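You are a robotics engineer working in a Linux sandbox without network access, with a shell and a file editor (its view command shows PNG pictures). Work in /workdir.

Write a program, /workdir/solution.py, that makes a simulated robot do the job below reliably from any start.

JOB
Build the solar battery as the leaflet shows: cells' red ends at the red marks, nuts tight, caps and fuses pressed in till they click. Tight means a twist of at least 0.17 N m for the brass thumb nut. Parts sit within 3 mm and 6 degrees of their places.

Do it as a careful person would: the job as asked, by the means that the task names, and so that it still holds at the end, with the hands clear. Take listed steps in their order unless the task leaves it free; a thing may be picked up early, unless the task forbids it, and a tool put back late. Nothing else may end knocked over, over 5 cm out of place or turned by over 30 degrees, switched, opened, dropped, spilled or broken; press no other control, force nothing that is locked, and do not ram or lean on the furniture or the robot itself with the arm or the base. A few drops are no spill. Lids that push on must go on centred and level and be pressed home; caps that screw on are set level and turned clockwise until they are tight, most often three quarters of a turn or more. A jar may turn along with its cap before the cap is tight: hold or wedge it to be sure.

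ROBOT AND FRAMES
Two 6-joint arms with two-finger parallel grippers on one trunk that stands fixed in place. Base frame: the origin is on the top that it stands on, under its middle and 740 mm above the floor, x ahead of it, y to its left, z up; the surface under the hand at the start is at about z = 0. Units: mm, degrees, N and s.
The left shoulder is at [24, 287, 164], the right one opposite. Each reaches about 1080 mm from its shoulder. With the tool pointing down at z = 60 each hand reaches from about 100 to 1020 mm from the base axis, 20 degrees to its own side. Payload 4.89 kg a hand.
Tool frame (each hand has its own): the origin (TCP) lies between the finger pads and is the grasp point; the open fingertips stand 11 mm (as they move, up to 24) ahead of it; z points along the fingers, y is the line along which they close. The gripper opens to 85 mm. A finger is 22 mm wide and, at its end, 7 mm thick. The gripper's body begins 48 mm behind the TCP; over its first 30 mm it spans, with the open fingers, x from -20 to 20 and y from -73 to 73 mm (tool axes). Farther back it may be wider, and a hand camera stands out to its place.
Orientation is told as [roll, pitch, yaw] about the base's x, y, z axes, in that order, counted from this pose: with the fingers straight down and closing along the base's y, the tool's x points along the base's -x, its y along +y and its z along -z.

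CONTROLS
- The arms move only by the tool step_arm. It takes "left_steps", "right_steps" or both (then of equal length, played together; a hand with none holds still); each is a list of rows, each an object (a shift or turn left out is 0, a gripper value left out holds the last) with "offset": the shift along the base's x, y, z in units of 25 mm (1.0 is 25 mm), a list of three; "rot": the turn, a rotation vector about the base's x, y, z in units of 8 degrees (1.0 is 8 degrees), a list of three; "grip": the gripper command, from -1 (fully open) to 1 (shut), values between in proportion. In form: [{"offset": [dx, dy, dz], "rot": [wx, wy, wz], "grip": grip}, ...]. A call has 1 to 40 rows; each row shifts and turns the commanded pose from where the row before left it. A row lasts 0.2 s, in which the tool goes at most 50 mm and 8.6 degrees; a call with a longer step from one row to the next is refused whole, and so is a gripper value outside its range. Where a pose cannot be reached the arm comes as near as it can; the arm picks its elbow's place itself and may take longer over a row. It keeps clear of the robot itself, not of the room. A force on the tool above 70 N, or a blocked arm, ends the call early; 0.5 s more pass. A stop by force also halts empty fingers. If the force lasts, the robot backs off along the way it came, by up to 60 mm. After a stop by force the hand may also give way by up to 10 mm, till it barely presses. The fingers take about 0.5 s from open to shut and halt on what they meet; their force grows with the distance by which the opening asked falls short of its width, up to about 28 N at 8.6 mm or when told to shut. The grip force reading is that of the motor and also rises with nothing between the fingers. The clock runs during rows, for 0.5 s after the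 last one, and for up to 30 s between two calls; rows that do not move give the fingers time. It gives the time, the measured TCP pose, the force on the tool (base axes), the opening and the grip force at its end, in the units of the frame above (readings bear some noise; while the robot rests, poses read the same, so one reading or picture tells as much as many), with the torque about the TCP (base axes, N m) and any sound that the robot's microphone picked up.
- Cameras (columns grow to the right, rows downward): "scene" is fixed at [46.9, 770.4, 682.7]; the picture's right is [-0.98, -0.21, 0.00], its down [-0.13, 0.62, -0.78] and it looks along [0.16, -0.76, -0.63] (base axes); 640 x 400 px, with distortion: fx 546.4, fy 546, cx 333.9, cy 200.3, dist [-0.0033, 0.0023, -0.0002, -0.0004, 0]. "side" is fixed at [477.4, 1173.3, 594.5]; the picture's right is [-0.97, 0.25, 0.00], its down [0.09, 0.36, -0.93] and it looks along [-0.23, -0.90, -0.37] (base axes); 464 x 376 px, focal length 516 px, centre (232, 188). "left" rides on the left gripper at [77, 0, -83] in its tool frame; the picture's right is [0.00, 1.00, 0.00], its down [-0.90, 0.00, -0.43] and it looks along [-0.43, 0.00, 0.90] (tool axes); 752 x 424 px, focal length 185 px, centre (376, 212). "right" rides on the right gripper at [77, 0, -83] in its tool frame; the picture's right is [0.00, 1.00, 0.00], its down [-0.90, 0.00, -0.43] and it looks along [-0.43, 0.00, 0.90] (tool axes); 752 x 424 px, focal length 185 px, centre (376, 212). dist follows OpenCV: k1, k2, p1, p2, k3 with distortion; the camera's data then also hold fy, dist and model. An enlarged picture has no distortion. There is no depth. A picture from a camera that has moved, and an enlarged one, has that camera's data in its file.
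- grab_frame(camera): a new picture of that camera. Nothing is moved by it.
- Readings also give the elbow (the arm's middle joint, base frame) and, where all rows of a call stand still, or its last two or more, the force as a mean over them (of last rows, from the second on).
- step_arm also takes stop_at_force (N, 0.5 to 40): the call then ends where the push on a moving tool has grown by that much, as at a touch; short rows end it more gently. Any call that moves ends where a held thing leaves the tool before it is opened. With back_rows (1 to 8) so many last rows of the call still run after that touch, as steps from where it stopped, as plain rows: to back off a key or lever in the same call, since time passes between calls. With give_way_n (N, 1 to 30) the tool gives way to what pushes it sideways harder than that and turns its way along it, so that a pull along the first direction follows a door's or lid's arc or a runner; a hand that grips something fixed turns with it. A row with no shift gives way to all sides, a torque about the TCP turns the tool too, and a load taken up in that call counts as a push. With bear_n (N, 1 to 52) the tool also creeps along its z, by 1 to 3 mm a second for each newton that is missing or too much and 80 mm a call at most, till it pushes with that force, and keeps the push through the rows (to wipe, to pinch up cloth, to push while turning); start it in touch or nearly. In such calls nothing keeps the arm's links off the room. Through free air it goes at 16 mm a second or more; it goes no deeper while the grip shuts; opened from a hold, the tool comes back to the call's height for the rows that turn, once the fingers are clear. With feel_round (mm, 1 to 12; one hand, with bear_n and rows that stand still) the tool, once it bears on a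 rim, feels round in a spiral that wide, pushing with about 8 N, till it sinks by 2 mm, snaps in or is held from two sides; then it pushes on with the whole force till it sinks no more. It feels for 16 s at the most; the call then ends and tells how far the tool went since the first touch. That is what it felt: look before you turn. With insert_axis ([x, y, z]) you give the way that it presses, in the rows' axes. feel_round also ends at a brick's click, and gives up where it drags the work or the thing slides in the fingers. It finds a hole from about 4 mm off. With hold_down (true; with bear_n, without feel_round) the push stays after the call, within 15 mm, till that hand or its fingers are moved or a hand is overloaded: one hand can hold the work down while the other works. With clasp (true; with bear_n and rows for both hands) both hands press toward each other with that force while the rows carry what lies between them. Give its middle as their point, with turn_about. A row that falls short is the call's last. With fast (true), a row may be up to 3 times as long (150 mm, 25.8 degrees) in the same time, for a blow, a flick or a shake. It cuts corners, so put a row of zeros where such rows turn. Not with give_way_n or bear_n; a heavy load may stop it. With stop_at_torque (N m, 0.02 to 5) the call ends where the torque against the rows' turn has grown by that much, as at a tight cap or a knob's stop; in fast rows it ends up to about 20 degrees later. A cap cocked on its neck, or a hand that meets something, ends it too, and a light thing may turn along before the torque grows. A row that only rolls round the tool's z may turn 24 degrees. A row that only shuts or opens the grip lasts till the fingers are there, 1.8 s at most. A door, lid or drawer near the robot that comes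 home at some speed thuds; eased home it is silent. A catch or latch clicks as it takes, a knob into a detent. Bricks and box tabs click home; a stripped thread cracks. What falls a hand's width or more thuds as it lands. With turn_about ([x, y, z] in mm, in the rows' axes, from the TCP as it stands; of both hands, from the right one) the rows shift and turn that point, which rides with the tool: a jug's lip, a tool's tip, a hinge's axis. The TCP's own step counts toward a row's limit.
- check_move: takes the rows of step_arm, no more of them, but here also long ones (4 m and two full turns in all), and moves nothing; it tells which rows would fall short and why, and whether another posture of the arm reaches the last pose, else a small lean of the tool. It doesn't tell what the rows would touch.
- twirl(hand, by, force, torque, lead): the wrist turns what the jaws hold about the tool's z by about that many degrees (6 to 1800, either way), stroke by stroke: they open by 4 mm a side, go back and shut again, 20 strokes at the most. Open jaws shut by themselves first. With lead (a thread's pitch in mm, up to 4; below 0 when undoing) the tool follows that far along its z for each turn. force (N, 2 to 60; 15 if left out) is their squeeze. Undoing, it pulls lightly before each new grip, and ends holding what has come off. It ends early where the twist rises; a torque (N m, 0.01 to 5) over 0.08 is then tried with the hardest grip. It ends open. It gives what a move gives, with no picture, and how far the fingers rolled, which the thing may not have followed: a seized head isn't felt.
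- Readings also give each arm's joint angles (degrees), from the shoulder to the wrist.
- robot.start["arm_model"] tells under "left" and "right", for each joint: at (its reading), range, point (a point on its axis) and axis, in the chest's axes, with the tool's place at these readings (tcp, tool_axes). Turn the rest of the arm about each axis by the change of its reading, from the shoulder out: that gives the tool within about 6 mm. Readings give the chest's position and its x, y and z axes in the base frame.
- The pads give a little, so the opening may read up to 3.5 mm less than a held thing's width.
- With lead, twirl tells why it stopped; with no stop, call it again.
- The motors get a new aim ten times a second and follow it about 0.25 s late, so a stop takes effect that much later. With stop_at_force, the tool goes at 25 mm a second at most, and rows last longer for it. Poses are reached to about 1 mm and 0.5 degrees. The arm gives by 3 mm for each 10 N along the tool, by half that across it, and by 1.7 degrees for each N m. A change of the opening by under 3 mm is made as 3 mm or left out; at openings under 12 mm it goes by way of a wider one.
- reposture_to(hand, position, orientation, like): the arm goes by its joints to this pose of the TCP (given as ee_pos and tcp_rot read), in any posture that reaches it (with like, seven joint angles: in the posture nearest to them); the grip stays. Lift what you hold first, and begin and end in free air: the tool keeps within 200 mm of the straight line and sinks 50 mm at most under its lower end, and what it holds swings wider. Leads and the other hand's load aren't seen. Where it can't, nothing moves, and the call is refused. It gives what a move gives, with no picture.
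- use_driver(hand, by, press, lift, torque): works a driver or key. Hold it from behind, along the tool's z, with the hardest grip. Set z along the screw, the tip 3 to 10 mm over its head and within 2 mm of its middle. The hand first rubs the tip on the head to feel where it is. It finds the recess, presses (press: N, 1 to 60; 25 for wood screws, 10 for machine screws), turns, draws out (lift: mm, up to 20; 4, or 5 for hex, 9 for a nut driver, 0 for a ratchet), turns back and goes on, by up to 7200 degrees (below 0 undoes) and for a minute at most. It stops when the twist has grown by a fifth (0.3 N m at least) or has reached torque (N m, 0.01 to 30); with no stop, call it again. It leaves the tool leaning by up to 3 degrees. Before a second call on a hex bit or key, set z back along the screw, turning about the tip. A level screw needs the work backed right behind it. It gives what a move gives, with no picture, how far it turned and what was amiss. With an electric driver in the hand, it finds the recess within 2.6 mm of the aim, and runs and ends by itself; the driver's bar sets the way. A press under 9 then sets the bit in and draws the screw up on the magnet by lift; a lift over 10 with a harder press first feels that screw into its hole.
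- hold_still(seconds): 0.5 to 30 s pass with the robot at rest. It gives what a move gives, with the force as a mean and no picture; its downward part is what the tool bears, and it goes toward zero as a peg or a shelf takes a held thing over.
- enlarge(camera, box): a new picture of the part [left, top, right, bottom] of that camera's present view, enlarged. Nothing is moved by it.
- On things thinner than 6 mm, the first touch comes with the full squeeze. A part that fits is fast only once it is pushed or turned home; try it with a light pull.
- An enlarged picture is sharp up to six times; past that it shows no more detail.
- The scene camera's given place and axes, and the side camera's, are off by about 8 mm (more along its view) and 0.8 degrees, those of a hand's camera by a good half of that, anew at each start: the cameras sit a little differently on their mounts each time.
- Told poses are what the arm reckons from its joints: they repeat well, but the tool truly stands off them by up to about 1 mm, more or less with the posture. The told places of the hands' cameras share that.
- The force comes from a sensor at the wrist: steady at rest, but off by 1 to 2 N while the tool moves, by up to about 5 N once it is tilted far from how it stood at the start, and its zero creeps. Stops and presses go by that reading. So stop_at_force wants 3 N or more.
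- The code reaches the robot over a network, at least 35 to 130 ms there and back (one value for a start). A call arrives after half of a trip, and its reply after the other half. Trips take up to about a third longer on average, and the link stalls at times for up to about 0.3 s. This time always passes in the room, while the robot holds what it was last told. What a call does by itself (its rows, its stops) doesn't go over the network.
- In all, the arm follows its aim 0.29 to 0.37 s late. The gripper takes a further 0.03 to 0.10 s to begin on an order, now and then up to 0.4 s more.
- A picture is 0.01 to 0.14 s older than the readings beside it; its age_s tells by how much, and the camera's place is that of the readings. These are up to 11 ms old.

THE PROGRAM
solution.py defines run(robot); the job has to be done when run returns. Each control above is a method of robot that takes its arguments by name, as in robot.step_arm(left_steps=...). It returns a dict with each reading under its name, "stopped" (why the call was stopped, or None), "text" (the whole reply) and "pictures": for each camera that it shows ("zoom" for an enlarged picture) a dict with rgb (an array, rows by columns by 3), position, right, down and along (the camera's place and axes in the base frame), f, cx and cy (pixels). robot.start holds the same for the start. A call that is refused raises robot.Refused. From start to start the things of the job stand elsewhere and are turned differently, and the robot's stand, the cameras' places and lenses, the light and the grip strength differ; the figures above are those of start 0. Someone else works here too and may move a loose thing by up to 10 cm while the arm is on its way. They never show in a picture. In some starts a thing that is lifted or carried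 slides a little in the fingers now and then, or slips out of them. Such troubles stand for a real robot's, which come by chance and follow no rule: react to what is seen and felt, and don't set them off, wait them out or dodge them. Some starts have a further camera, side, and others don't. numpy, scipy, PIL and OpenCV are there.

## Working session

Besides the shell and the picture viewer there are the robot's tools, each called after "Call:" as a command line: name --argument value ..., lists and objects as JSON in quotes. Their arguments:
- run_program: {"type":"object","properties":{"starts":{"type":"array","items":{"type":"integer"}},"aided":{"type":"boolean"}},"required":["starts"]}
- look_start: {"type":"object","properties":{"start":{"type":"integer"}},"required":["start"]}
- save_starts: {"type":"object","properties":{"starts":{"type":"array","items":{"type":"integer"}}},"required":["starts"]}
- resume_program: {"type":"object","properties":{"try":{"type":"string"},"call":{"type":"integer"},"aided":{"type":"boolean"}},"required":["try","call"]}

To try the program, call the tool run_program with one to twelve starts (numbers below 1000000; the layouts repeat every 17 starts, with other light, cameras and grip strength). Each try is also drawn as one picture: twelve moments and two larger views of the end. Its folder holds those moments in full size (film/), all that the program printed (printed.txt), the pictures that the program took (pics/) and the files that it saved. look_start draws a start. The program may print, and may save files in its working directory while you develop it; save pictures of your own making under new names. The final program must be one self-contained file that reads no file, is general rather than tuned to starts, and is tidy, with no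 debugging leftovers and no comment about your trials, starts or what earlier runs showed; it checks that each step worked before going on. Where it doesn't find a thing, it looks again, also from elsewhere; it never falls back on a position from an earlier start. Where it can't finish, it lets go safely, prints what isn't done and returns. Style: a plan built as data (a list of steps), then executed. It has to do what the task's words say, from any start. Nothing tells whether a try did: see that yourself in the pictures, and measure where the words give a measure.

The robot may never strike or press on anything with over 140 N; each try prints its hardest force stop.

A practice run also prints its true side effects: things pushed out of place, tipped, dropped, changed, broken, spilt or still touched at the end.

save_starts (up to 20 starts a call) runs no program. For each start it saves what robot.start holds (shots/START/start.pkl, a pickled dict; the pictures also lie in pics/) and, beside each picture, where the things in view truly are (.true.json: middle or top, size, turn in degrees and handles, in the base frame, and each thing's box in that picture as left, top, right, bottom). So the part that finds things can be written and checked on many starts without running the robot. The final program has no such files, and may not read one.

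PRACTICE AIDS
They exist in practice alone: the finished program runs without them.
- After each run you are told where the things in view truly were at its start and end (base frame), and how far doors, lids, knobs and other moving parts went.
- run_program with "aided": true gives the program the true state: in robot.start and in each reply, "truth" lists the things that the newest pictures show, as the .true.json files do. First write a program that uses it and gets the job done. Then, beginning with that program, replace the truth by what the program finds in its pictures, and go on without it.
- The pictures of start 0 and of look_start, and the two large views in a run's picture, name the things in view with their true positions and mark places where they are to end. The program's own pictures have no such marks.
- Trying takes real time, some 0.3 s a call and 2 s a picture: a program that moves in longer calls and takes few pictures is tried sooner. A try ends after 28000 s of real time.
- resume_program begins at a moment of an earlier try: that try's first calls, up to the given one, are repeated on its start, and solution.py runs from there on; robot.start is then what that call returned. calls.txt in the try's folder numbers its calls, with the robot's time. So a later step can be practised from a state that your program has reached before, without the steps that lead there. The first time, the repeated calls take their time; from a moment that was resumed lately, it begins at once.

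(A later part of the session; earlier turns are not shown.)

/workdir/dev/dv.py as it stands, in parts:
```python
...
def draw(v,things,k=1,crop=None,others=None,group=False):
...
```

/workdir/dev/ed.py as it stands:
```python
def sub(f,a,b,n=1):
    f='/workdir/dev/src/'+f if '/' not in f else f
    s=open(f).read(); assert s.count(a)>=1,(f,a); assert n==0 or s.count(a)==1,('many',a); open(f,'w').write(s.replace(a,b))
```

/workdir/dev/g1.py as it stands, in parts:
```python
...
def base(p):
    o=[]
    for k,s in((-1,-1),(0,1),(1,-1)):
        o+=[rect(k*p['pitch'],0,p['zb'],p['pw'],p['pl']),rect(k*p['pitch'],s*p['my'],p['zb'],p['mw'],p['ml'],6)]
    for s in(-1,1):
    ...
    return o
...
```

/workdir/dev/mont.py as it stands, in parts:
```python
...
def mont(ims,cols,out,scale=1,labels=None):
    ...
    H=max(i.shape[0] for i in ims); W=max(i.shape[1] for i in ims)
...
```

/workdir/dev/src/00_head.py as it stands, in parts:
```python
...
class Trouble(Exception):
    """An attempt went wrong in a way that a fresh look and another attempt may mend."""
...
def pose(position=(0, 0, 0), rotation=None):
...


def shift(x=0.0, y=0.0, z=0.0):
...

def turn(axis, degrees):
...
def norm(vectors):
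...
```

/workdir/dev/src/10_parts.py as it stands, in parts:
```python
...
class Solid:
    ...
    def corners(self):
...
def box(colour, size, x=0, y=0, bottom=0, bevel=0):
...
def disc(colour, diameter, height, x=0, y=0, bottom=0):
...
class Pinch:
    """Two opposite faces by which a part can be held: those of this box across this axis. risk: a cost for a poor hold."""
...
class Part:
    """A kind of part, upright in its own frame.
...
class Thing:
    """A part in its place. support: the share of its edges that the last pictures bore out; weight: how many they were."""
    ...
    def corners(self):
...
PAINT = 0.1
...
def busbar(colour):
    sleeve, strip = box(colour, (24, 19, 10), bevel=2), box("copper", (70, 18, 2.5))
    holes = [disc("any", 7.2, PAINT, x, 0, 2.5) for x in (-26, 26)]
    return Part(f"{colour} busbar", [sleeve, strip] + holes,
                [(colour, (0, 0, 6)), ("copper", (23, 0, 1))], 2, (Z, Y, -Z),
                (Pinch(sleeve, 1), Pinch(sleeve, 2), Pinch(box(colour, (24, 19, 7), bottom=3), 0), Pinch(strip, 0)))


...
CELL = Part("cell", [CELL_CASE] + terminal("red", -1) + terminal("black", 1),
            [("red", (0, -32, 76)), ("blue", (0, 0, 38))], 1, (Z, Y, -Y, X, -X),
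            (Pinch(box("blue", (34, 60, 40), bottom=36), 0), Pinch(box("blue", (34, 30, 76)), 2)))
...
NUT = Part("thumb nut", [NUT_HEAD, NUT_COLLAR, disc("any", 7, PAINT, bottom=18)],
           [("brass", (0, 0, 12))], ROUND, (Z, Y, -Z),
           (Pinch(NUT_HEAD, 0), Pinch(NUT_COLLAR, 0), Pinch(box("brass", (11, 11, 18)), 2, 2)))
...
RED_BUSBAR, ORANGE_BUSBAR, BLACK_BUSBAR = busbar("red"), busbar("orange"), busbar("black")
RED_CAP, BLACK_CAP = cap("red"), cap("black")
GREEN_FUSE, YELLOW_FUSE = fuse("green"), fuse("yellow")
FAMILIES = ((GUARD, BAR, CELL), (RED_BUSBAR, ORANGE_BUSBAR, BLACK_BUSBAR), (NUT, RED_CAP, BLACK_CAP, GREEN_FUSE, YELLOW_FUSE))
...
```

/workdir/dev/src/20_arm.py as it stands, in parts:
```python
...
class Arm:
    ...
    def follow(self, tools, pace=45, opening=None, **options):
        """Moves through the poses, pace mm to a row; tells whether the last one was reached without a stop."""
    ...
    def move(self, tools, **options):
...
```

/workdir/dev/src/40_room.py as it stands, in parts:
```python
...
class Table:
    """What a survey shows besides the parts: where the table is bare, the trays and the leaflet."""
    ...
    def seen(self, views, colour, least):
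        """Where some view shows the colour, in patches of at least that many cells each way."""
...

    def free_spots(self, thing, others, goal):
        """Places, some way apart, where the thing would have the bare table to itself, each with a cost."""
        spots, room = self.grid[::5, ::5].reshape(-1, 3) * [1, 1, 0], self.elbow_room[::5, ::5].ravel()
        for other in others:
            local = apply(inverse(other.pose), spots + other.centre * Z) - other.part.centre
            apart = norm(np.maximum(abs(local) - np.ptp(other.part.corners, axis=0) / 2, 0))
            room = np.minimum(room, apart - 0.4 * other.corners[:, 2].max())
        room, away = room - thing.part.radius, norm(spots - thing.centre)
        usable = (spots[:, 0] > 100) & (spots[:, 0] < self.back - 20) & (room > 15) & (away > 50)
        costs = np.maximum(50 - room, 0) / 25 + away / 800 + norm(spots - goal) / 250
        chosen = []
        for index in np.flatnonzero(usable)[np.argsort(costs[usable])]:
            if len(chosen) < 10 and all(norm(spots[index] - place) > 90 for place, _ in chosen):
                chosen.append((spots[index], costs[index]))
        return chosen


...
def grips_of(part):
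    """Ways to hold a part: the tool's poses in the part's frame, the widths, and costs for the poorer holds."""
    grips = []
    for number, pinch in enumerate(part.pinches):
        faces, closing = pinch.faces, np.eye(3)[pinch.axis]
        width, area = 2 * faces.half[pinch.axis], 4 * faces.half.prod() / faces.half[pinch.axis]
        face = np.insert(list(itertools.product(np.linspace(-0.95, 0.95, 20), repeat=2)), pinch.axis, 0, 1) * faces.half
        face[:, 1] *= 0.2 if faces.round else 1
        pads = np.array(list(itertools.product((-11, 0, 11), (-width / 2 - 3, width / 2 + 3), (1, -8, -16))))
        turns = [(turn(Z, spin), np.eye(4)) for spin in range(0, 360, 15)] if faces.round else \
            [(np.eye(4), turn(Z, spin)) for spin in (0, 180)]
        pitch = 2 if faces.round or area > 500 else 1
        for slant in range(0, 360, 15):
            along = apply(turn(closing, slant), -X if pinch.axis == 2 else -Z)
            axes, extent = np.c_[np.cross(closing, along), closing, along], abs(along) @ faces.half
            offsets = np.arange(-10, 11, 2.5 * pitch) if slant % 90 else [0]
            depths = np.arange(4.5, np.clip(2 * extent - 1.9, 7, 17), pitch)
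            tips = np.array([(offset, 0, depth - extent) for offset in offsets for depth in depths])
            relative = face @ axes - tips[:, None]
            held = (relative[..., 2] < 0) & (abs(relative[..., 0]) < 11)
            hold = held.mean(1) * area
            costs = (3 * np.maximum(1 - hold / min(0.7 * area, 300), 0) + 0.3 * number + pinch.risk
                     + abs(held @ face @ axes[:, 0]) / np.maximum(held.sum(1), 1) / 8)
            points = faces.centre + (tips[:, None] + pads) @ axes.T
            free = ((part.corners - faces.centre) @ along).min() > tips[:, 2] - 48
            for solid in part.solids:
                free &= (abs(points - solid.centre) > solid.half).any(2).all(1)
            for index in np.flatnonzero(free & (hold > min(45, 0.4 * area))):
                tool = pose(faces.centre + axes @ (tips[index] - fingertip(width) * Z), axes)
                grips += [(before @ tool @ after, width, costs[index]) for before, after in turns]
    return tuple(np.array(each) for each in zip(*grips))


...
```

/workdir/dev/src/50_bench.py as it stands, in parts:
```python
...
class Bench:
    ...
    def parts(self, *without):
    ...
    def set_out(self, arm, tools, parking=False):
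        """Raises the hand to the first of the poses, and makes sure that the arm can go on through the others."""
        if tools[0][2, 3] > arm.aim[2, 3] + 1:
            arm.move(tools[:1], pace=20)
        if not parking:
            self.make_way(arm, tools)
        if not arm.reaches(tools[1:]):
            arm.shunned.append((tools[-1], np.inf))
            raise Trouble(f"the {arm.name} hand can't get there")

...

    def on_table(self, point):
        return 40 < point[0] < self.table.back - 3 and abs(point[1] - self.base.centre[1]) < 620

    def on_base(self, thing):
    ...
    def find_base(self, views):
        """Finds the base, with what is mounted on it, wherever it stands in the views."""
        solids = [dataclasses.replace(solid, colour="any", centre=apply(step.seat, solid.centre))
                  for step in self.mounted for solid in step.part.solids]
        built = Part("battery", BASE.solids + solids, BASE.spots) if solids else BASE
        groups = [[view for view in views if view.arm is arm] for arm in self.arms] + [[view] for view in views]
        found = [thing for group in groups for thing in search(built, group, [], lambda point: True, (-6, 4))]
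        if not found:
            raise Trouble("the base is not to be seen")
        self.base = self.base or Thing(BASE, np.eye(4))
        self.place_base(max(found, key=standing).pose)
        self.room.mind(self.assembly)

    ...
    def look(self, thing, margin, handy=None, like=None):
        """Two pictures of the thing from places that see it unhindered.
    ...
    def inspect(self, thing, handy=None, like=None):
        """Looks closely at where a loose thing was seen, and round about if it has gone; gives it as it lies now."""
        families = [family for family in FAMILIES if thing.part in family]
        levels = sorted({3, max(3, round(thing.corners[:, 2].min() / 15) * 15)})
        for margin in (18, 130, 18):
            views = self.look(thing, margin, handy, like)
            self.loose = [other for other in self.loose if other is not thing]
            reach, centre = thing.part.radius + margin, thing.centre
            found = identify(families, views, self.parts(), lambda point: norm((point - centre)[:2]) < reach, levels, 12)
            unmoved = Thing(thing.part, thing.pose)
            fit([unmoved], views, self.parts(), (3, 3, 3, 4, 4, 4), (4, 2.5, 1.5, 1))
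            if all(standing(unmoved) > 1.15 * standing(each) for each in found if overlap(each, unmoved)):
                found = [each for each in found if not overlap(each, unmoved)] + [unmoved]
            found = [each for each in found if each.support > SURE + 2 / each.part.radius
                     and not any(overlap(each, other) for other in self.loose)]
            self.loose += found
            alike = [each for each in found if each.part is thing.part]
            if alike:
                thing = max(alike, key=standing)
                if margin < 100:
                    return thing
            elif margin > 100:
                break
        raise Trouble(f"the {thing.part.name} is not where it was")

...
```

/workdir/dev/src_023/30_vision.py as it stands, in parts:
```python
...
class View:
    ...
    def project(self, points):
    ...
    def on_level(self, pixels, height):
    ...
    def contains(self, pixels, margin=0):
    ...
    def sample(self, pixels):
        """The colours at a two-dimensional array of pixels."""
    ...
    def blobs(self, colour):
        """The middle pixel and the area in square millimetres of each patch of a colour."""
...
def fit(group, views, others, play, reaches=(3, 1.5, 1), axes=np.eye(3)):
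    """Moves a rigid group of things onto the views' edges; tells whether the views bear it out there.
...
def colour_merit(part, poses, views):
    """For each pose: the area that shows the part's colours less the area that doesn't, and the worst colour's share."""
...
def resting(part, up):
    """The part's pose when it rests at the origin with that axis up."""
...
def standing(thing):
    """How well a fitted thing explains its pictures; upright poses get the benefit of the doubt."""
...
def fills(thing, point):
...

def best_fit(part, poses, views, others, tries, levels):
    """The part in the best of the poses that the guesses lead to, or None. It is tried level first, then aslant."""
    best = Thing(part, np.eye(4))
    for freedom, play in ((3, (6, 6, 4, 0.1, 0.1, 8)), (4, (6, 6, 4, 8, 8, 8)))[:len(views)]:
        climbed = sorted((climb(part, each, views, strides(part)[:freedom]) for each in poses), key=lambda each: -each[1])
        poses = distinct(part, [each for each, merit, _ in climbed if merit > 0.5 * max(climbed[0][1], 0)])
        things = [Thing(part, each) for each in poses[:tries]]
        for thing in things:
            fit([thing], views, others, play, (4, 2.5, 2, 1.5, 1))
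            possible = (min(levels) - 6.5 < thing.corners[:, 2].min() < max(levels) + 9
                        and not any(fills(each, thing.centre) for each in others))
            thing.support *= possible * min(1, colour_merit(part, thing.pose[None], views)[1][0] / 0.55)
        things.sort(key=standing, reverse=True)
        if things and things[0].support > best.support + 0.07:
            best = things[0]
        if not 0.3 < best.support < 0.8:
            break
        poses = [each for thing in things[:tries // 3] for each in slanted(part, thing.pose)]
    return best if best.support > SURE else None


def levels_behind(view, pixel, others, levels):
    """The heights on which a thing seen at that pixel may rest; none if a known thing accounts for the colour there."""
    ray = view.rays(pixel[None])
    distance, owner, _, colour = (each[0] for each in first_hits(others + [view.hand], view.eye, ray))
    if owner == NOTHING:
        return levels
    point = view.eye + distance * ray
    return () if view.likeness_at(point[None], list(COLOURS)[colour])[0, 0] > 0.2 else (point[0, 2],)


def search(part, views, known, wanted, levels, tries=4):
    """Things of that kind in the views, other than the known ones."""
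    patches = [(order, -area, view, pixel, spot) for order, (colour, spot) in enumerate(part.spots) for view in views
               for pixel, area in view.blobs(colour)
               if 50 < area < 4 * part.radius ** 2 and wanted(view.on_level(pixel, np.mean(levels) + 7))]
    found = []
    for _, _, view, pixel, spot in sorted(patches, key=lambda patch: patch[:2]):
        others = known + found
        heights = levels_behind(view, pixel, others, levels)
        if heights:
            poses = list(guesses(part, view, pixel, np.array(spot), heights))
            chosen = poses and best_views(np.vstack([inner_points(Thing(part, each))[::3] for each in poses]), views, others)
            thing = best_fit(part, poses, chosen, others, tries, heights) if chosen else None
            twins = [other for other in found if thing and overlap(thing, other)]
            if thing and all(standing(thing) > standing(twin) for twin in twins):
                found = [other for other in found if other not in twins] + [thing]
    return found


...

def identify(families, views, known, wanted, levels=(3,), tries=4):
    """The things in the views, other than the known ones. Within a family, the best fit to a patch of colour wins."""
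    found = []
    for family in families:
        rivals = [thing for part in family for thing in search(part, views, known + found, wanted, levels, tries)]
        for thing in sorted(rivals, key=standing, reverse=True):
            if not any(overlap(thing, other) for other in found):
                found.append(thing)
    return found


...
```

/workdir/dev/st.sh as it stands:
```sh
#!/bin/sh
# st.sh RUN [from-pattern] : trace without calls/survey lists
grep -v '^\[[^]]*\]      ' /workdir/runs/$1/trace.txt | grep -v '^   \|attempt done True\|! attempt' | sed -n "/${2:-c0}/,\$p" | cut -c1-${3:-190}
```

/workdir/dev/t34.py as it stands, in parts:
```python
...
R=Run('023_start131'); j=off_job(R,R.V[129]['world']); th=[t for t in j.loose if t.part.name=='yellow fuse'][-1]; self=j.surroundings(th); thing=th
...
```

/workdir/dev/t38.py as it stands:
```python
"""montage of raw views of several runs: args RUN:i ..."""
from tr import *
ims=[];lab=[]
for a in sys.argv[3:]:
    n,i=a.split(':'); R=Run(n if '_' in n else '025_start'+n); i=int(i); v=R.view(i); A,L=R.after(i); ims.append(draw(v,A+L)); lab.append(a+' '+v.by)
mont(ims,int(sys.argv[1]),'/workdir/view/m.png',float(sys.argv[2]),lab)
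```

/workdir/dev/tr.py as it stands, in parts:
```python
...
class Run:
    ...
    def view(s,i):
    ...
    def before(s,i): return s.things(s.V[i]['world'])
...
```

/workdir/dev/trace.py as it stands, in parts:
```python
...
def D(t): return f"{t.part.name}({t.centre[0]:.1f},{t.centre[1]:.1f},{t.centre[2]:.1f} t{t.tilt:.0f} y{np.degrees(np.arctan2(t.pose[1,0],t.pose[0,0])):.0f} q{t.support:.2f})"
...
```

```bash
cd /workdir/dev && python3 - <<'E'
from ed import sub
sub('50_bench.py','''        if tools[0][2, 3] > arm.aim[2, 3] + 1:
            arm.move(tools[:1], pace=20)
''','''        if tools[0][2, 3] > arm.aim[2, 3] + 1 and not arm.follow(tools[:1], 20) and arm.reply["stopped"]:
            raise Trouble(f"the {arm.name} hand is caught")
''')
E
f(){ echo "== $1"; ./st.sh 025_start$1 c0 175 | grep -B$3 "FAILED $2" | grep -v "\] == " | sed 's/cpu.*//' ; }; f 2 "clamp" 5; f 16 clamp 4; f 3 second 9; f 6 red 9;  f 8 red 9; f 6 yellow 5; f 13 black 5; f 16 black 5
```

```text
== 2
[c529 v138]   ! drag the clamp bar can't be reached
[c535 v140]   inspect clamp bar(340.8,-86.1,94.2 t41 y0 q0.56) -> clamp bar(341.0,-85.9,94.2 t41 y0 q0.67) 
[c535 v140]   choose None
[c535 v140]   ! drag the clamp bar can't be reached
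[c535 v140] FAILED clamp bar
== 16
[c565 v133] survey 
[c571 v135]   inspect clamp bar(423.1,-96.5,10.6 t37 y79 q0.55) -> clamp bar(421.8,-95.6,11.6 t45 y79 q0.52) 
[c571 v135]   choose None
[c571 v135]   ! drag the clamp bar can't be reached
[c571 v135] FAILED clamp bar
== 3
[c981 v227]   choose left cost 7.41  lean 30.00 29.99 open 40.00 to [339.5,10.6,87.7] 
[c990 v228]   ! pick the jaws didn't get hold of the orange busbar
[c1005 v232]   ! inspect the orange busbar is not where it was
[c1045 v244] survey 
[c1051 v246]   inspect orange busbar(347.9,51.1,14.7 t0 y155 q0.72) -> orange busbar(348.0,50.2,11.7 t0 y155 q0.72) 
[c1051 v246]   choose right cost 7.05  lean 14.99 15.00 open 40.00 to [340.1,10.9,88.] 
[c1058 v247]   ! pick the jaws didn't get hold of the orange busbar
[c1058 v247] FAILED second orange busbar
== 6
[c977 v235] survey 
[c1017 v247] survey 
[c1057 v259] survey 
[c1065 v261]   inspect red busbar(284.8,5.7,14.2 t0 y36 q0.46) -> red busbar(285.1,5.2,13.4 t7 y36 q0.59) 
[c1065 v261]   choose left cost 6.51 staged lean 7.65 15.00 open 40.00 to [140.,60.,0.] 
[c1072 v262]   ! pick the jaws didn't get hold of the red busbar
[c1072 v262] FAILED red busbar
== 8
[c548 v132]   inspect red busbar(340.2,500.2,8.9 t90 y30 q0.83) -> red busbar(340.2,500.1,8.7 t90 y30 q0.84) 
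[c548 v132]   choose right cost 12.08 staged lean 30.00 60.00 open 40.00 to [120.,60.,2.6] 
[c555 v133]   ! pick the right hand met something on its way down
[c564 v135]   inspect red busbar(340.0,500.9,9.9 t90 y30 q0.84) -> red busbar(340.4,500.3,8.8 t90 y30 q0.76) 
[c564 v135]   choose left cost 3.60 staged lean 0.02 0.02 open 26.00 to [120.,65.,9.5] 
[c570 v136]   picked red busbar(340.0,500.5,8.7 t90 y30 q0.82) w 10.00
[c576 v136] attempt done False 
[c576 v136] FAILED red busbar
== 6
[c1667 v402]   ! drag the yellow fuse can't be reached
[c1673 v404]   inspect yellow fuse(85.4,-329.5,6.7 t90 y98 q0.60) -> yellow fuse(85.9,-330.3,6.0 t90 y99 q0.81) 
[c1673 v404]   choose None
[c1673 v404]   ! drag the yellow fuse can't be reached
[c1673 v404] FAILED yellow fuse
== 13
[c1701 v416]   ! inspect the black cap is not where it was
[c1739 v428] survey 
[c1779 v440] survey 
[c1779 v440] FAILED black cap
== 16
[c1285 v299]   ! drag the black cap can't be reached
[c1291 v301]   inspect black cap(405.7,-126.1,11.9 t178 y33 q0.43) -> black cap(406.0,-126.1,11.3 t179 y33 q0.62) 
[c1291 v301]   choose None
[c1291 v301]   ! drag the black cap can't be reached
[c1291 v301] FAILED black cap
```

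```bash
cd /workdir/dev && python3 t38.py 4 0.5 2:139 16:134 3:245 6:260 8:131 6:403 16:300 13:415 && ./st.sh 025_start8 c0 160 | grep -A60 "== red busbar" | sed '/FAILED/q' | grep "choose\|INJ\|! attempt\|! pick" | sed 's/cpu.*//' | cut -d' ' -f3- | head -30
```

```text
  choose left cost 0.61  lean 0.52 0.00 open 35.00 to [425.3,-63.5,88.3] 
  choose left cost 0.57  lean 0.21 0.00 open 35.00 to [425.3,-63.5,88.3] 
  INJECT 109.91 308.65
  choose right cost 3.97 staged lean 4.69 4.69 open 40.00 to [121.,64.9,9.5] 
  ! pick the right hand met something on its way down
  choose left cost 3.98 staged lean 4.72 4.72 open 40.00 to [121.6,55.3,9.5] 
  ! pick the left hand met something on its way down
  choose right cost 3.60 staged lean 0.06 0.06 open 26.00 to [115.1,61.,9.5] 
  choose right cost 10.37 staged lean 30.72 60.00 open 40.00 to [120.,0.,2.6] 
  ! pick the right hand met something on its way down
  choose left cost 3.80 staged lean 0.54 0.54 open 26.00 to [116.7,-3.7,9.6] 
  INJECT 60.30 60.34
  choose left cost 10.88 staged lean 30.49 60.00 open 85 to [400.,525.,9.5] 
  choose left cost 9.91 staged lean 30.01 60.00 open 40.00 to [340.,500.,3.1] 
  ! pick the left hand met something on its way down
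  choose right cost 12.08 staged lean 30.00 60.00 open 40.00 to [120.,60.,2.6] 
  ! pick the right hand met something on its way down
  choose left cost 3.72 staged lean 1.27 1.27 open 26.00 to [337.5,504.3,9.8] 
  choose left cost 10.03 staged lean 30.04 60.00 open 40.00 to [120.,60.,2.6] 
  ! pick the left hand met something on its way down
  choose right cost 12.08 staged lean 30.00 60.00 open 40.00 to [120.,60.,2.6] 
  ! pick the right hand met something on its way down
  choose left cost 3.60 staged lean 0.02 0.02 open 26.00 to [120.,65.,9.5] 
```

View /workdir/view/m.png

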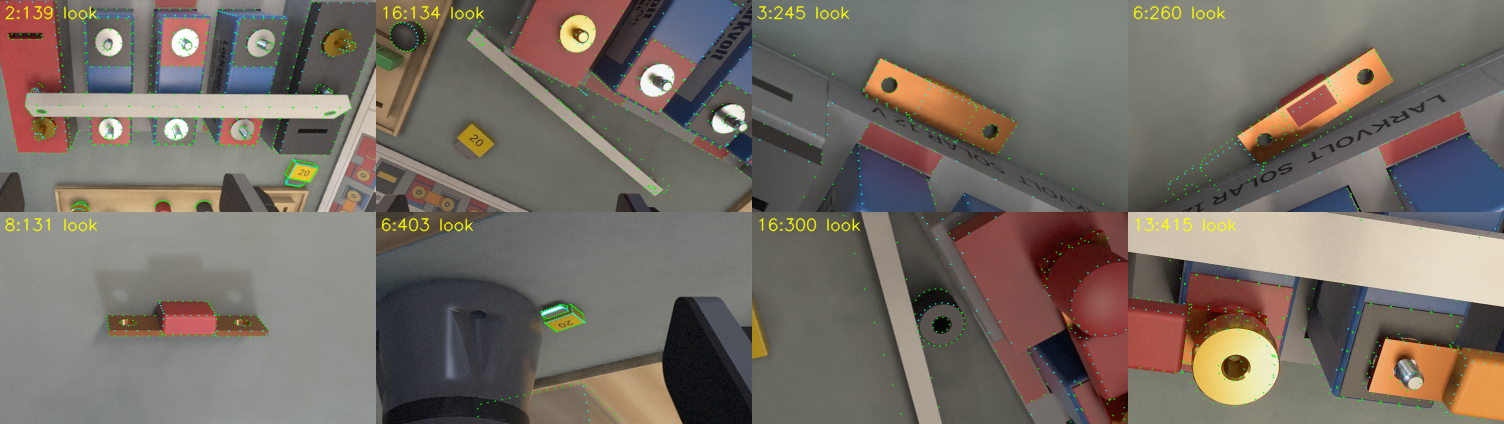

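```bash
cd /workdir/dev && python3 - <<'E'
from ed import sub
sub('10_parts.py','''    sleeve, strip = box(colour, (24, 19, 10), bevel=2), box("copper", (70, 18, 2.5))
    holes = [disc("any", 7.2, PAINT, x, 0, 2.5) for x in (-26, 26)]
    return Part(f"{colour} busbar", [sleeve, strip] + holes,''','''    sleeve, strip = box(colour, (24, 19, 9), bottom=1, bevel=2), box("copper", (70, 18, 2.5))
    holes = [disc("any", 7.2, PAINT, x, 0, z) for x in (-26, 26) for z in (2.5, -PAINT)]
    return Part(f"{colour} busbar", [sleeve, strip, box(colour, (20, 11, PAINT), bottom=-PAINT)] + holes,''')
E
cat > t40.py <<'E'
"""re-identify in a pair of look views: RUN:i[:family] ..."""
from tr import *
ims=[];lab=[]
for a in sys.argv[1:]:
    n,i,*f=a.split(':'); R=Run(n if '_' in n else '025_start'+n); i=int(i); V=[R.view(i),R.view(i+1)]; A,L=R.before(i)
    c=V[0].on_level(V[0].middle[None],10)[0]; th=min(L,key=lambda t:norm((t.centre-c)[:2])); L=[t for t in L if t is not th]
    t=time.time(); F=identify([FAMILIES[int(f[0]) if f else 1]],V,A+L,lambda p:norm((p-th.centre)[:2])<th.part.radius+18,(3,),12)
    print(a,D(th),'->',*map(D,F),f'{time.time()-t:.1f}'); ims+=[draw(v,F) for v in V]; lab+=[a]*2
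mont(ims,4,'/workdir/view/m.png',0.5,lab)
E
python3 t40.py 3:244 3:225 6:259 8:130 8:133
```

```text
3:244 orange busbar(347.9,51.1,14.6 t0 y155 q0.72 w0) -> orange busbar(348.0,50.2,11.7 t0 y155 q0.70 w175) 1.5
3:225 black busbar(376.8,25.4,17.4 t12 y74 q0.55 w0) -> 0.1
6:259 black cap(271.6,-62.8,72.4 t180 y-10 q0.46 w0) -> 0.0
8:130 red busbar(340.2,500.2,8.9 t90 y30 q0.83 w0) -> red busbar(340.1,500.2,8.5 t90 y30 q0.82 w123) 0.2
8:133 red busbar(339.9,500.9,9.9 t90 y30 q0.84 w0) -> red busbar(340.3,500.4,8.9 t90 y30 q0.76 w101) 0.4
```

```bash
cd /workdir/dev && cat > t41.py <<'E'
from tr import *
for n,i,part,c,yaw in (('025_start3',244,ORANGE_BUSBAR,(348,50.5),155),('025_start6',259,RED_BUSBAR,(285,5),36)):
    R=Run(n); V=[R.view(i),R.view(i+1)]; A,L=R.before(i); ims=[]
    for up in (Z,-Z):
        for roll in (0,-16,16):
            th=Thing(part,shift(*c,3 if up[2]<0 else 7)@turn(Z,yaw)@turn(X,roll)@resting(part,up)); fit([th],V,A,(6,6,4,8,8,8),(4,2.5,2,1.5,1))
            print(n,up[2],roll,D(th),'bottom %.1f'%th.corners[:,2].min(),'standing %.2f'%standing(th),[np.round(x,2) for x in colour_merit(part,th.pose[None],V)])
    print(*map(D,identify([FAMILIES[1]],V,A,lambda p:norm(p[:2]-c)<60,(3,),12)))
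    for v in V:
        for col in ('copper','orange','red'): print(col,[(v.on_level(p,10)[:2].round(),round(a)) for p,a in v.blobs(col) if a>50 and norm(v.on_level(p,10)[:2]-c)<60],end=' ')
    print()
E
python3 t41.py
```

```text
025_start3 1.0 0 orange busbar(348.1,50.2,11.7 t1 y154 q0.73 w180) bottom 6.3 standing 7.47 [array([1184.49]), array([0.92])]
025_start3 1.0 -16 orange busbar(348.1,50.2,11.7 t1 y154 q0.74 w179) bottom 6.4 standing 7.60 [array([1185.25]), array([0.93])]
025_start3 1.0 16 orange busbar(348.5,51.1,11.0 t20 y154 q0.64 w186) bottom 3.1 standing 6.13 [array([1181.29]), array([0.92])]
025_start3 -1.0 0 orange busbar(348.0,50.2,4.4 t179 y154 q0.73 w207) bottom -0.9 standing 6.50 [array([1143.66]), array([0.97])]
025_start3 -1.0 -16 orange busbar(348.0,50.2,4.4 t179 y154 q0.73 w206) bottom -0.8 standing 6.58 [array([1142.51]), array([0.97])]
025_start3 -1.0 16 orange busbar(347.9,49.9,4.5 t176 y154 q0.72 w206) bottom -1.4 standing 6.45 [array([1152.86]), array([0.99])]
orange busbar(348.0,50.2,11.7 t0 y155 q0.70 w175)
copper [(array([348.,  50.]), 1324)] orange [(array([348.,  50.]), 1317)] red [(array([319.,  45.]), 443)] copper [(array([347.,  52.]), 1082)] orange [(array([347.,  52.]), 1077)] red [(array([331.,  31.]), 352)] 
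025_start6 1.0 0 red busbar(285.2,5.1,13.5 t8 y36 q0.64 w170) bottom 7.1 standing 5.89 [array([615.31]), array([0.36])]
025_start6 1.0 -16 red busbar(285.2,5.2,13.5 t7 y36 q0.65 w172) bottom 7.2 standing 6.15 [array([635.6]), array([0.38])]
025_start6 1.0 16 red busbar(285.2,5.1,13.5 t8 y36 q0.64 w170) bottom 7.0 standing 5.90 [array([615.05]), array([0.36])]
025_start6 -1.0 0 red busbar(284.8,6.0,6.2 t173 y36 q0.76 w203) bottom 0.0 standing 6.85 [array([921.1]), array([0.77])]
025_start6 -1.0 -16 red busbar(284.9,5.7,5.8 t177 y36 q0.73 w199) bottom 0.2 standing 6.50 [array([912.06]), array([0.74])]
025_start6 -1.0 16 red busbar(284.7,6.0,6.3 t172 y36 q0.77 w196) bottom -0.1 standing 6.96 [array([917.07]), array([0.77])]
red busbar(284.9,5.6,5.6 t180 y36 q0.76 w196)
copper [(array([288.,   7.]), 988)] orange [(array([288.,   7.]), 983)] red [(array([323.,   6.]), 368), (array([284.,   7.]), 242), (array([339., -17.]), 1375)] copper [(array([287.,   7.]), 876)] orange [(array([286.,   5.]), 733)] red [(array([279.,  15.]), 64), (array([284.,   7.]), 178), (array([337.,  -9.]), 359)] 
```

```bash
cd /workdir/dev && cp -r src src_025b && python3 - <<'E'
from ed import sub
sub('30_vision.py','''            possible = (min(levels) - 6.5 < thing.corners[:, 2].min() < max(levels) + 9
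                        and not any(fills(each, thing.centre) for each in others))
            thing.support *= possible * min(1, colour_merit(part, thing.pose[None], views)[1][0] / 0.55)
''','''            doubt(thing, views, others, levels)
''')
sub('30_vision.py','''def best_fit(part,''','''def doubt(thing, views, others, levels):
    """Marks a fitted thing down for wrong colours, for floating off the levels and for lying inside another."""
    bottom = thing.corners[:, 2].min()
    possible = min(levels) - 7 < bottom < max(levels) + 11 and not any(fills(each, thing.centre) for each in others)
    thing.support *= possible * min(1, colour_merit(thing.part, thing.pose[None], views)[1][0] / 0.55)
    thing.weight *= np.interp(min(abs(bottom - level) for level in levels), (3, 6), (1, 0.55))


def best_fit(part,''')
sub('30_vision.py','''def search(part, views, known, wanted, levels, tries=4):
    """Things of that kind in the views, other than the known ones."""
''','''def search(part, views, known, levels, tries=4):
    """Things of that kind in the views, other than the known ones.

    levels(view, pixel): the heights on which a thing seen there may rest; none where nothing is looked for.
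    """
''')
sub('30_vision.py','''and wanted(view.on_level(pixel, np.mean(levels) + 7))]''','''and levels(view, pixel)]''')
sub('30_vision.py','''levels_behind(view, pixel, others, levels)
        if''','''levels_behind(view, pixel, others, levels(view, pixel))
        if''')
sub('30_vision.py','''def identify(families, views, known, wanted, levels=(3,), tries=4):''','''def identify(families, views, known, levels, tries=4):''')
sub('30_vision.py','''known + found, wanted, levels, tries)''','''known + found, levels, tries)''')
sub('40_room.py','''    def free_spots(''','''    def level(self, point):
        """The height of the tray or of the table under a point."""
        return 6 * any(fills(fixture, point * [1, 1, 0] + 3 * Z) for fixture in self.fixtures)

    def free_spots(''')
sub('50_bench.py','''    def on_table(self, point):
        return 40 < point[0] < self.table.back - 3 and abs(point[1] - self.base.centre[1]) < 620
''','''    def on_table(self, view, pixel):
        """The level on which a part seen at that pixel would lie; none beyond where parts can be."""
        point = view.on_level(pixel, 10)
        within = 40 < point[0] < self.table.back - 3 and abs(point[1] - self.base.centre[1]) < 620
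        return {self.table.level(point)} if within else ()
''')
sub('50_bench.py','''search(built, group, [], lambda point: True, (-6, 4))''','''search(built, group, [], lambda *_: (-6, 4))''')
sub('50_bench.py','''        levels = sorted({3, max(3, round(thing.corners[:, 2].min() / 15) * 15)})
        for margin in (18, 130, 18):
            views = self.look(thing, margin, handy, like)
            self.loose = [other for other in self.loose if other is not thing]
            reach, centre = thing.part.radius + margin, thing.centre
            found = identify(families, views, self.parts(), lambda point: norm((point - centre)[:2]) < reach, levels, 12)
            unmoved = Thing(thing.part, thing.pose)
            fit([unmoved], views, self.parts(), (3, 3, 3, 4, 4, 4), (4, 2.5, 1.5, 1))
''','''        raised = {bottom for bottom in [thing.corners[:, 2].min()] if bottom > 14}

        def levels(view, pixel):
            near = norm(view.on_level(pixel, thing.centre[2]) - thing.centre) < thing.part.radius + margin
            return raised | {self.table.level(view.on_level(pixel, 10))} if near else ()

        for margin in (18, 130, 18):
            views = self.look(thing, margin, handy, like)
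            self.loose = [other for other in self.loose if other is not thing]
            found = identify(families, views, self.parts(), levels, 12)
            unmoved = Thing(thing.part, thing.pose)
            fit([unmoved], views, self.parts(), (3, 3, 3, 4, 4, 4), (4, 2.5, 1.5, 1))
            doubt(unmoved, views, self.parts(), raised | {self.table.level(thing.centre)})
''')
sub('40_room.py','''        pads = np.array(list(itertools.product((-11, 0, 11), (-width / 2 - 3, width / 2 + 3), (1, -8, -16))))
''','''        pads = np.array(list(itertools.product(np.linspace(-11, 11, 7), (-width / 2 - 3, width / 2 + 3), (0, -4, -8, -12, -16))))
''')
sub('40_room.py','''free &= (abs(points - solid.centre) > solid.half).any(2).all(1)''','''free &= (abs(points - solid.centre) > solid.half + 1.5).any(2).all(1)''')
E
cat t11.py; echo ======; cat t18.py; python3 - <<'E'
from dv import *
import importlib
new={p.name:len(grips_of(p)[0]) for p in sum(FAMILIES,())}; print(new)
for p in (RED_BUSBAR,NUT,GREEN_FUSE,RED_CAP,CELL): print(p.name,dict(zip(*np.unique(grips_of(p)[1],return_counts=True))))
G={}
for f in sorted(glob.glob('/workdir/dev/src_025b/*.py')): exec(compile(open(f).read(),f,'exec'),globals())
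for p in (RED_BUSBAR,NUT,GREEN_FUSE,RED_CAP,CELL): print('old',p.name,dict(zip(*np.unique(grips_of(p)[1],return_counts=True))))
E
```

```text
"""close-look benchmark: every pair -> identify as inspect would"""
from bench import *
res={}
for n in (sys.argv[1:] or RUNS):
    R=Run(n); t0=time.process_time()
    for i,V,t,A,L in pairs(R):
        fam=[f for f in FAMILIES if t.part in f]; c=t.centre
        r=identify(fam,V,A+L,lambda p:norm((p-c)[:2])<t.part.radius+18,tuple({3,max(3,round(t.corners[:,2].min()/15)*15)}),12)
        r=[e for e in r if e.support>SURE+2/e.part.radius and not any(overlap(e,o) for o in L)]
        res[n,i]=[(e.part.name,e.pose,e.support) for e in r]
        D=lambda t:f"{t.part.name}({t.centre[0]:.0f},{t.centre[1]:.0f},{t.centre[2]:.1f} t{t.tilt:.0f} q{t.support:.2f})"
        if len(r)!=1 or r[0].part is not t.part or r[0].support<.6 or norm(r[0].centre-c)>5 or 2<r[0].tilt: print(n[9:],i,D(t),'->',*map(D,r))
    print('cpu',round(time.process_time()-t0))
pickle.dump(res,open('t11.pkl','wb'))
======
"""survey benchmark against close-look results + truth"""
from bench import *
import json
D=lambda t:f"{t.part.name}({t.centre[0]:.0f},{t.centre[1]:.0f},{t.centre[2]:.0f} t{t.tilt:.0f} q{t.support:.2f})"
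for n in (sys.argv[1:] or RUNS+['015_start0','015_start3','015_start12']):
    R=Run(n); idx=[]
    for i,v in enumerate(R.V):
        if v['by']!='sweep': break
        idx.append(i)
    V=[R.view(i) for i in idx]; w=next(w for e,w in R.E if e=='survey'); A,_=R.things(w); t0=time.process_time()
    T=Table(V); L=identify(FAMILIES,V,A,lambda p:p[0]<T.back-3 and abs(p[1]-A[0].centre[1])<620)
    s=int(n.split('start')[1]); truth=truth_things(sum((json.load(open(f))['things'] for f in glob.glob(f'/workdir/shots/{s%17}/pics/*.true.json')),[]))
    want={p:sum(st.part is p for st in PLAN) for p in PARTS.values() if p is not BASE}
    print(n,'cpu',round(time.process_time()-t0),'back',T.back,len(T.fixtures),'min q',*[round(min([t.support for t in sorted([t for t in L if t.part is p],key=lambda t:-t.support)[:k]]or[0]),2) for p,k in want.items()])
    print('   missed',[D(t) for t in truth if t.part is not BASE and not any(x.part is t.part and norm(x.centre-t.centre)<8 for x in L)],[p.name for p,k in want.items() if sum(t.part is p for t in L)<k])
    print('   extra',*[D(t) for p,k in want.items() for t in sorted([t for t in L if t.part is p],key=lambda t:-t.support)[k:]])
    print('   odd',*[D(t) for p,k in want.items() for t in sorted([t for t in L if t.part is p],key=lambda t:-t.support)[:k] if t.tilt>3])
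{'guard': 114, 'clamp bar': 6080, 'cell': 1194, 'red busbar': 9236, 'orange busbar': 9236, 'black busbar': 9236, 'thumb nut': 11824, 'red cap': 14656, 'black cap': 14656, 'green fuse': 6508, 'yellow fuse': 6508}
red busbar {np.float64(9.0): np.int64(3896), np.float64(19.0): np.int64(3252), np.float64(24.0): np.int64(44), np.float64(70.0): np.int64(2044)}
thumb nut {np.float64(13.0): np.int64(816), np.float64(18.0): np.int64(2272), np.float64(23.2): np.int64(8736)}
green fuse {np.float64(9.0): np.int64(1144), np.float64(28.0): np.int64(3212), np.float64(33.0): np.int64(2152)}
red cap {np.float64(17.5): np.int64(3904), np.float64(20.0): np.int64(10752)}
cell {np.float64(34.0): np.int64(702), np.float64(76.0): np.int64(492)}
old red busbar {np.float64(9.0): np.int64(3896), np.float64(19.0): np.int64(3252), np.float64(24.0): np.int64(1512), np.float64(70.0): np.int64(2044)}
old thumb nut {np.float64(13.0): np.int64(1248), np.float64(18.0): np.int64(2272), np.float64(23.2): np.int64(8736)}
old green fuse {np.float64(9.0): np.int64(1144), np.float64(28.0): np.int64(3212), np.float64(33.0): np.int64(2152)}
old red cap {np.float64(17.5): np.int64(3904), np.float64(20.0): np.int64(10752)}
old cell {np.float64(34.0): np.int64(702), np.float64(76.0): np.int64(688)}
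```

```bash
cd /workdir/dev && python3 - <<'E'
from ed import sub
sub('10_parts.py','''Pinch(sleeve, 2), Pinch(box(colour, (24, 19, 7), bottom=3), 0), Pinch(strip, 0)))''','''Pinch(box(colour, (24, 19, 10)), 2), Pinch(strip, 0)))''')
sub('./t11.py','''lambda p:norm((p-c)[:2])<t.part.radius+18,tuple({3,max(3,round(t.corners[:,2].min()/15)*15)}),12)''','''lambda v,p:{T.level(v.on_level(p,10))} if norm(v.on_level(p,c[2])-c)<t.part.radius+18 else (),12)''')
sub('./t11.py','''    R=Run(n); t0''','''    R=Run(n); T=Table([R.view(i) for i in range(next(i for i,v in enumerate(R.V) if v['by']!='sweep'))]); t0''')
sub('./t18.py','''lambda p:p[0]<T.back-3 and abs(p[1]-A[0].centre[1])<620)''','''lambda v,q:{T.level(p)} if (p:=v.on_level(q,10))[0]<T.back-3 and abs(p[1]-A[0].centre[1])<620 else ())''')
sub('./t41.py','''lambda p:norm(p[:2]-c)<60,(3,),12)''','''lambda v,p:(0,) if norm(v.on_level(p,10)[:2]-c)<60 else (),12)''')
E
python3 t41.py | grep "^[or]" ; (python3 t11.py > /tmp/t11.out 2>&1 &) ; python3 t18.py 2>&1 | grep -v "missed \[\] \[\]\|extra$\|odd$" | cut -c1-230; cat /tmp/t11.out | cut -c1-150
```

```text
orange busbar(348.0,50.2,4.4 t180 y154 q0.72 w207)
red busbar(284.9,5.6,5.6 t180 y36 q0.76 w196)
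016_start1 cpu 32 back 540.0 3 min q 0.78 0.9 0.68 0.87 0.8 0.85 0.66 0.76 0.73 0.75 0.68
   odd yellow fuse(478,212,8 t90 q0.68)
016_start5 cpu 26 back 540.0 3 min q 0.9 0.93 0.51 0.73 0.69 0.78 0.58 0.85 0.76 0.69 0.72
   extra black busbar(241,-551,4 t0 q0.48)
   odd thumb nut(189,458,9 t90 q0.58) green fuse(437,-119,9 t110 q0.69) yellow fuse(504,-115,6 t95 q0.72)
016_start7 cpu 32 back 540.0 3 min q 0.85 0.95 0.67 0.86 0.8 0.83 0.68 0.8 0.7 0.78 0.67
   odd thumb nut(190,414,9 t90 q0.68) yellow fuse(495,147,3 t90 q0.67)
016_start11 cpu 49 back 544.0 3 min q 0.82 0.84 0.64 0.75 0.85 0.85 0.66 0.77 0.65 0.76 0.72
   extra black cap(433,-607,11 t90 q0.52) black cap(318,-508,10 t90 q0.51) black cap(269,-508,10 t90 q0.47) black cap(309,-562,10 t90 q0.47) black cap(376,-569,11 t90 q0.47)
   odd thumb nut(188,383,9 t90 q0.66) yellow fuse(500,-162,4 t90 q0.72)
016_start13 cpu 28 back 544.0 3 min q 0.79 0.94 0.65 0.78 0.78 0.77 0.78 0.9 0.73 0.78 0.78
   odd green fuse(438,-216,9 t108 q0.78)
016_start16 cpu 34 back 540.0 3 min q 0.83 0.91 0.65 0.83 0.84 0.8 0.73 0.8 0.65 0.72 0.66
   odd yellow fuse(492,-165,7 t90 q0.66)
015_start0 cpu 23 back 452.0 3 min q 0.79 0.91 0.63 0.84 0.84 0.81 0.82 0.89 0.7 0 0
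   missed [] ['green fuse', 'yellow fuse']
015_start3 cpu 28 back 540.0 3 min q 0.85 0.8 0.62 0.88 0.85 0.74 0.77 0.84 0.69 0.78 0.7
   odd yellow fuse(488,-186,6 t90 q0.70)
015_start12 cpu 24 back 540.0 3 min q 0.84 0.95 0.64 0.48 0.69 0.65 0.69 0.84 0.74 0.78 0.73
   extra black cap(434,100,9 t90 q0.52)
   odd yellow fuse(502,-206,4 t90 q0.73)
1 39 yellow fuse(479,213,7.2 t90 q0.50) -> yellow fuse(480,213,5.0 t90 q0.73)
cpu 10
5 24 thumb nut(189,458,8.6 t90 q0.57) -> thumb nut(188,458,10.2 t90 q0.74)
5 38 black cap(423,187,19.2 t90 q0.55) ->
5 42 yellow fuse(505,-114,3.7 t90 q0.55) -> yellow fuse(503,-114,8.4 t107 q0.78)
5 44 green fuse(437,-119,7.8 t112 q0.67) -> green fuse(437,-119,8.0 t109 q0.78)
5 58 black cap(429,-491,12.6 t90 q0.53) ->
cpu 15
7 37 thumb nut(190,414,9.3 t90 q0.66) -> thumb nut(190,414,10.4 t85 q0.79)
7 41 yellow fuse(495,147,3.2 t90 q0.59) -> yellow fuse(495,146,5.6 t90 q0.74)
cpu 16
11 24 thumb nut(188,383,8.3 t90 q0.64) -> thumb nut(188,382,10.6 t90 q0.75)
11 40 clamp bar(550,39,11.3 t90 q0.48) ->
11 44 yellow fuse(501,-162,3.7 t90 q0.55) -> yellow fuse(501,-163,5.7 t90 q0.66)
11 60 black cap(320,-508,13.0 t90 q0.50) ->
11 62 black cap(329,-561,13.0 t90 q0.49) ->
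11 64 black cap(434,-605,12.9 t90 q0.48) ->
cpu 23
13 40 clamp bar(549,66,11.7 t90 q0.46) ->
13 46 green fuse(438,-216,8.2 t106 q0.70) -> green fuse(437,-216,9.4 t107 q0.80)
13 56 clamp bar(371,-315,11.9 t0 q0.48) -> clamp bar(364,-315,11.4 t0 q0.96)
cpu 16
16 42 clamp bar(544,28,12.1 t90 q0.49) ->
16 44 red cap(554,-100,24.1 t101 q0.53) ->
16 46 yellow fuse(492,-165,6.0 t90 q0.55) -> yellow fuse(492,-166,4.6 t90 q0.74)
16 48 black cap(556,-211,20.8 t100 q0.48) ->
16 56 green fuse(449,-260,16.7 t0 q0.46) -> green fuse(448,-260,23.5 t0 q0.89)
cpu 17
```

```bash
cd /workdir/dev && for f in ../runs/0[12]*/trace.txt; do grep -m1 "survey cpu" $f | sed "s/.*back \([0-9]*\).00 \([0-9]\).*/$(echo $f | cut -d/ -f3 | sed 's/start//'):\1,\2/"; done | grep -v ":5[34][0-9],3" | tr '\n' ' '; cat > t42.py <<'E'
from tr import *
ims=[]
for n in sys.argv[1:]:
    R=Run(n); V=[R.view(i) for i in range(next(i for i,v in enumerate(R.V) if v['by']!='sweep'))]; T=Table(V); print(n,T.back)
    g=T.grid; im=np.zeros(g.shape,np.uint8); best=np.full(g.shape[:2],1e9)
    for v in V:
        p=v.project(g); d=np.where(v.contains(p),norm(g-v.eye),1e9); c=v.sample(p).astype(np.uint8); m=d<best; im[m]=c[m]; best[m]=d[m]
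    im=gam(im); b=im.copy(); b[T.seen(V,'paper',(1,1))>0]=(0,0,255); b[T.seen(V,'paper',(1,70))>0]=(0,255,0)
    ims+=[np.ascontiguousarray(x[:160,80:480][::-1,::-1]) for x in (im,b)]
mont(ims,2,'/workdir/view/m.png',1.6,['']*len(ims))
E
python3 t42.py 015_start0 025_start16 025_start0
```

```text
[c45 v24] survey cpu17 base(342.6,-47.2,50.8 t0 y-96 q0.00) back 560 2  [c51 v24] survey cpu29 base(349.4,-31.6,50.7 t0 y153 q0.00) back 560 2  [c51 v24] survey cpu57 base(390.3,-59.8,50.7 t0 y-90 q0.00) back 560 2  [c51 v24] survey cpu36 base(311.0,-83.6,50.8 t0 y-9 q0.00) back 560 2  [c51 v24] survey cpu36 base(327.9,-49.7,50.8 t0 y92 q0.00) back 560 2  017_12:612,3 023_128:540,4 023_131:536,4 024_131:536,4 025_0:452,3 025_16:452,3 025_9:544,4 015_start0 452.0
025_start16 452.0
025_start0 452.0
```

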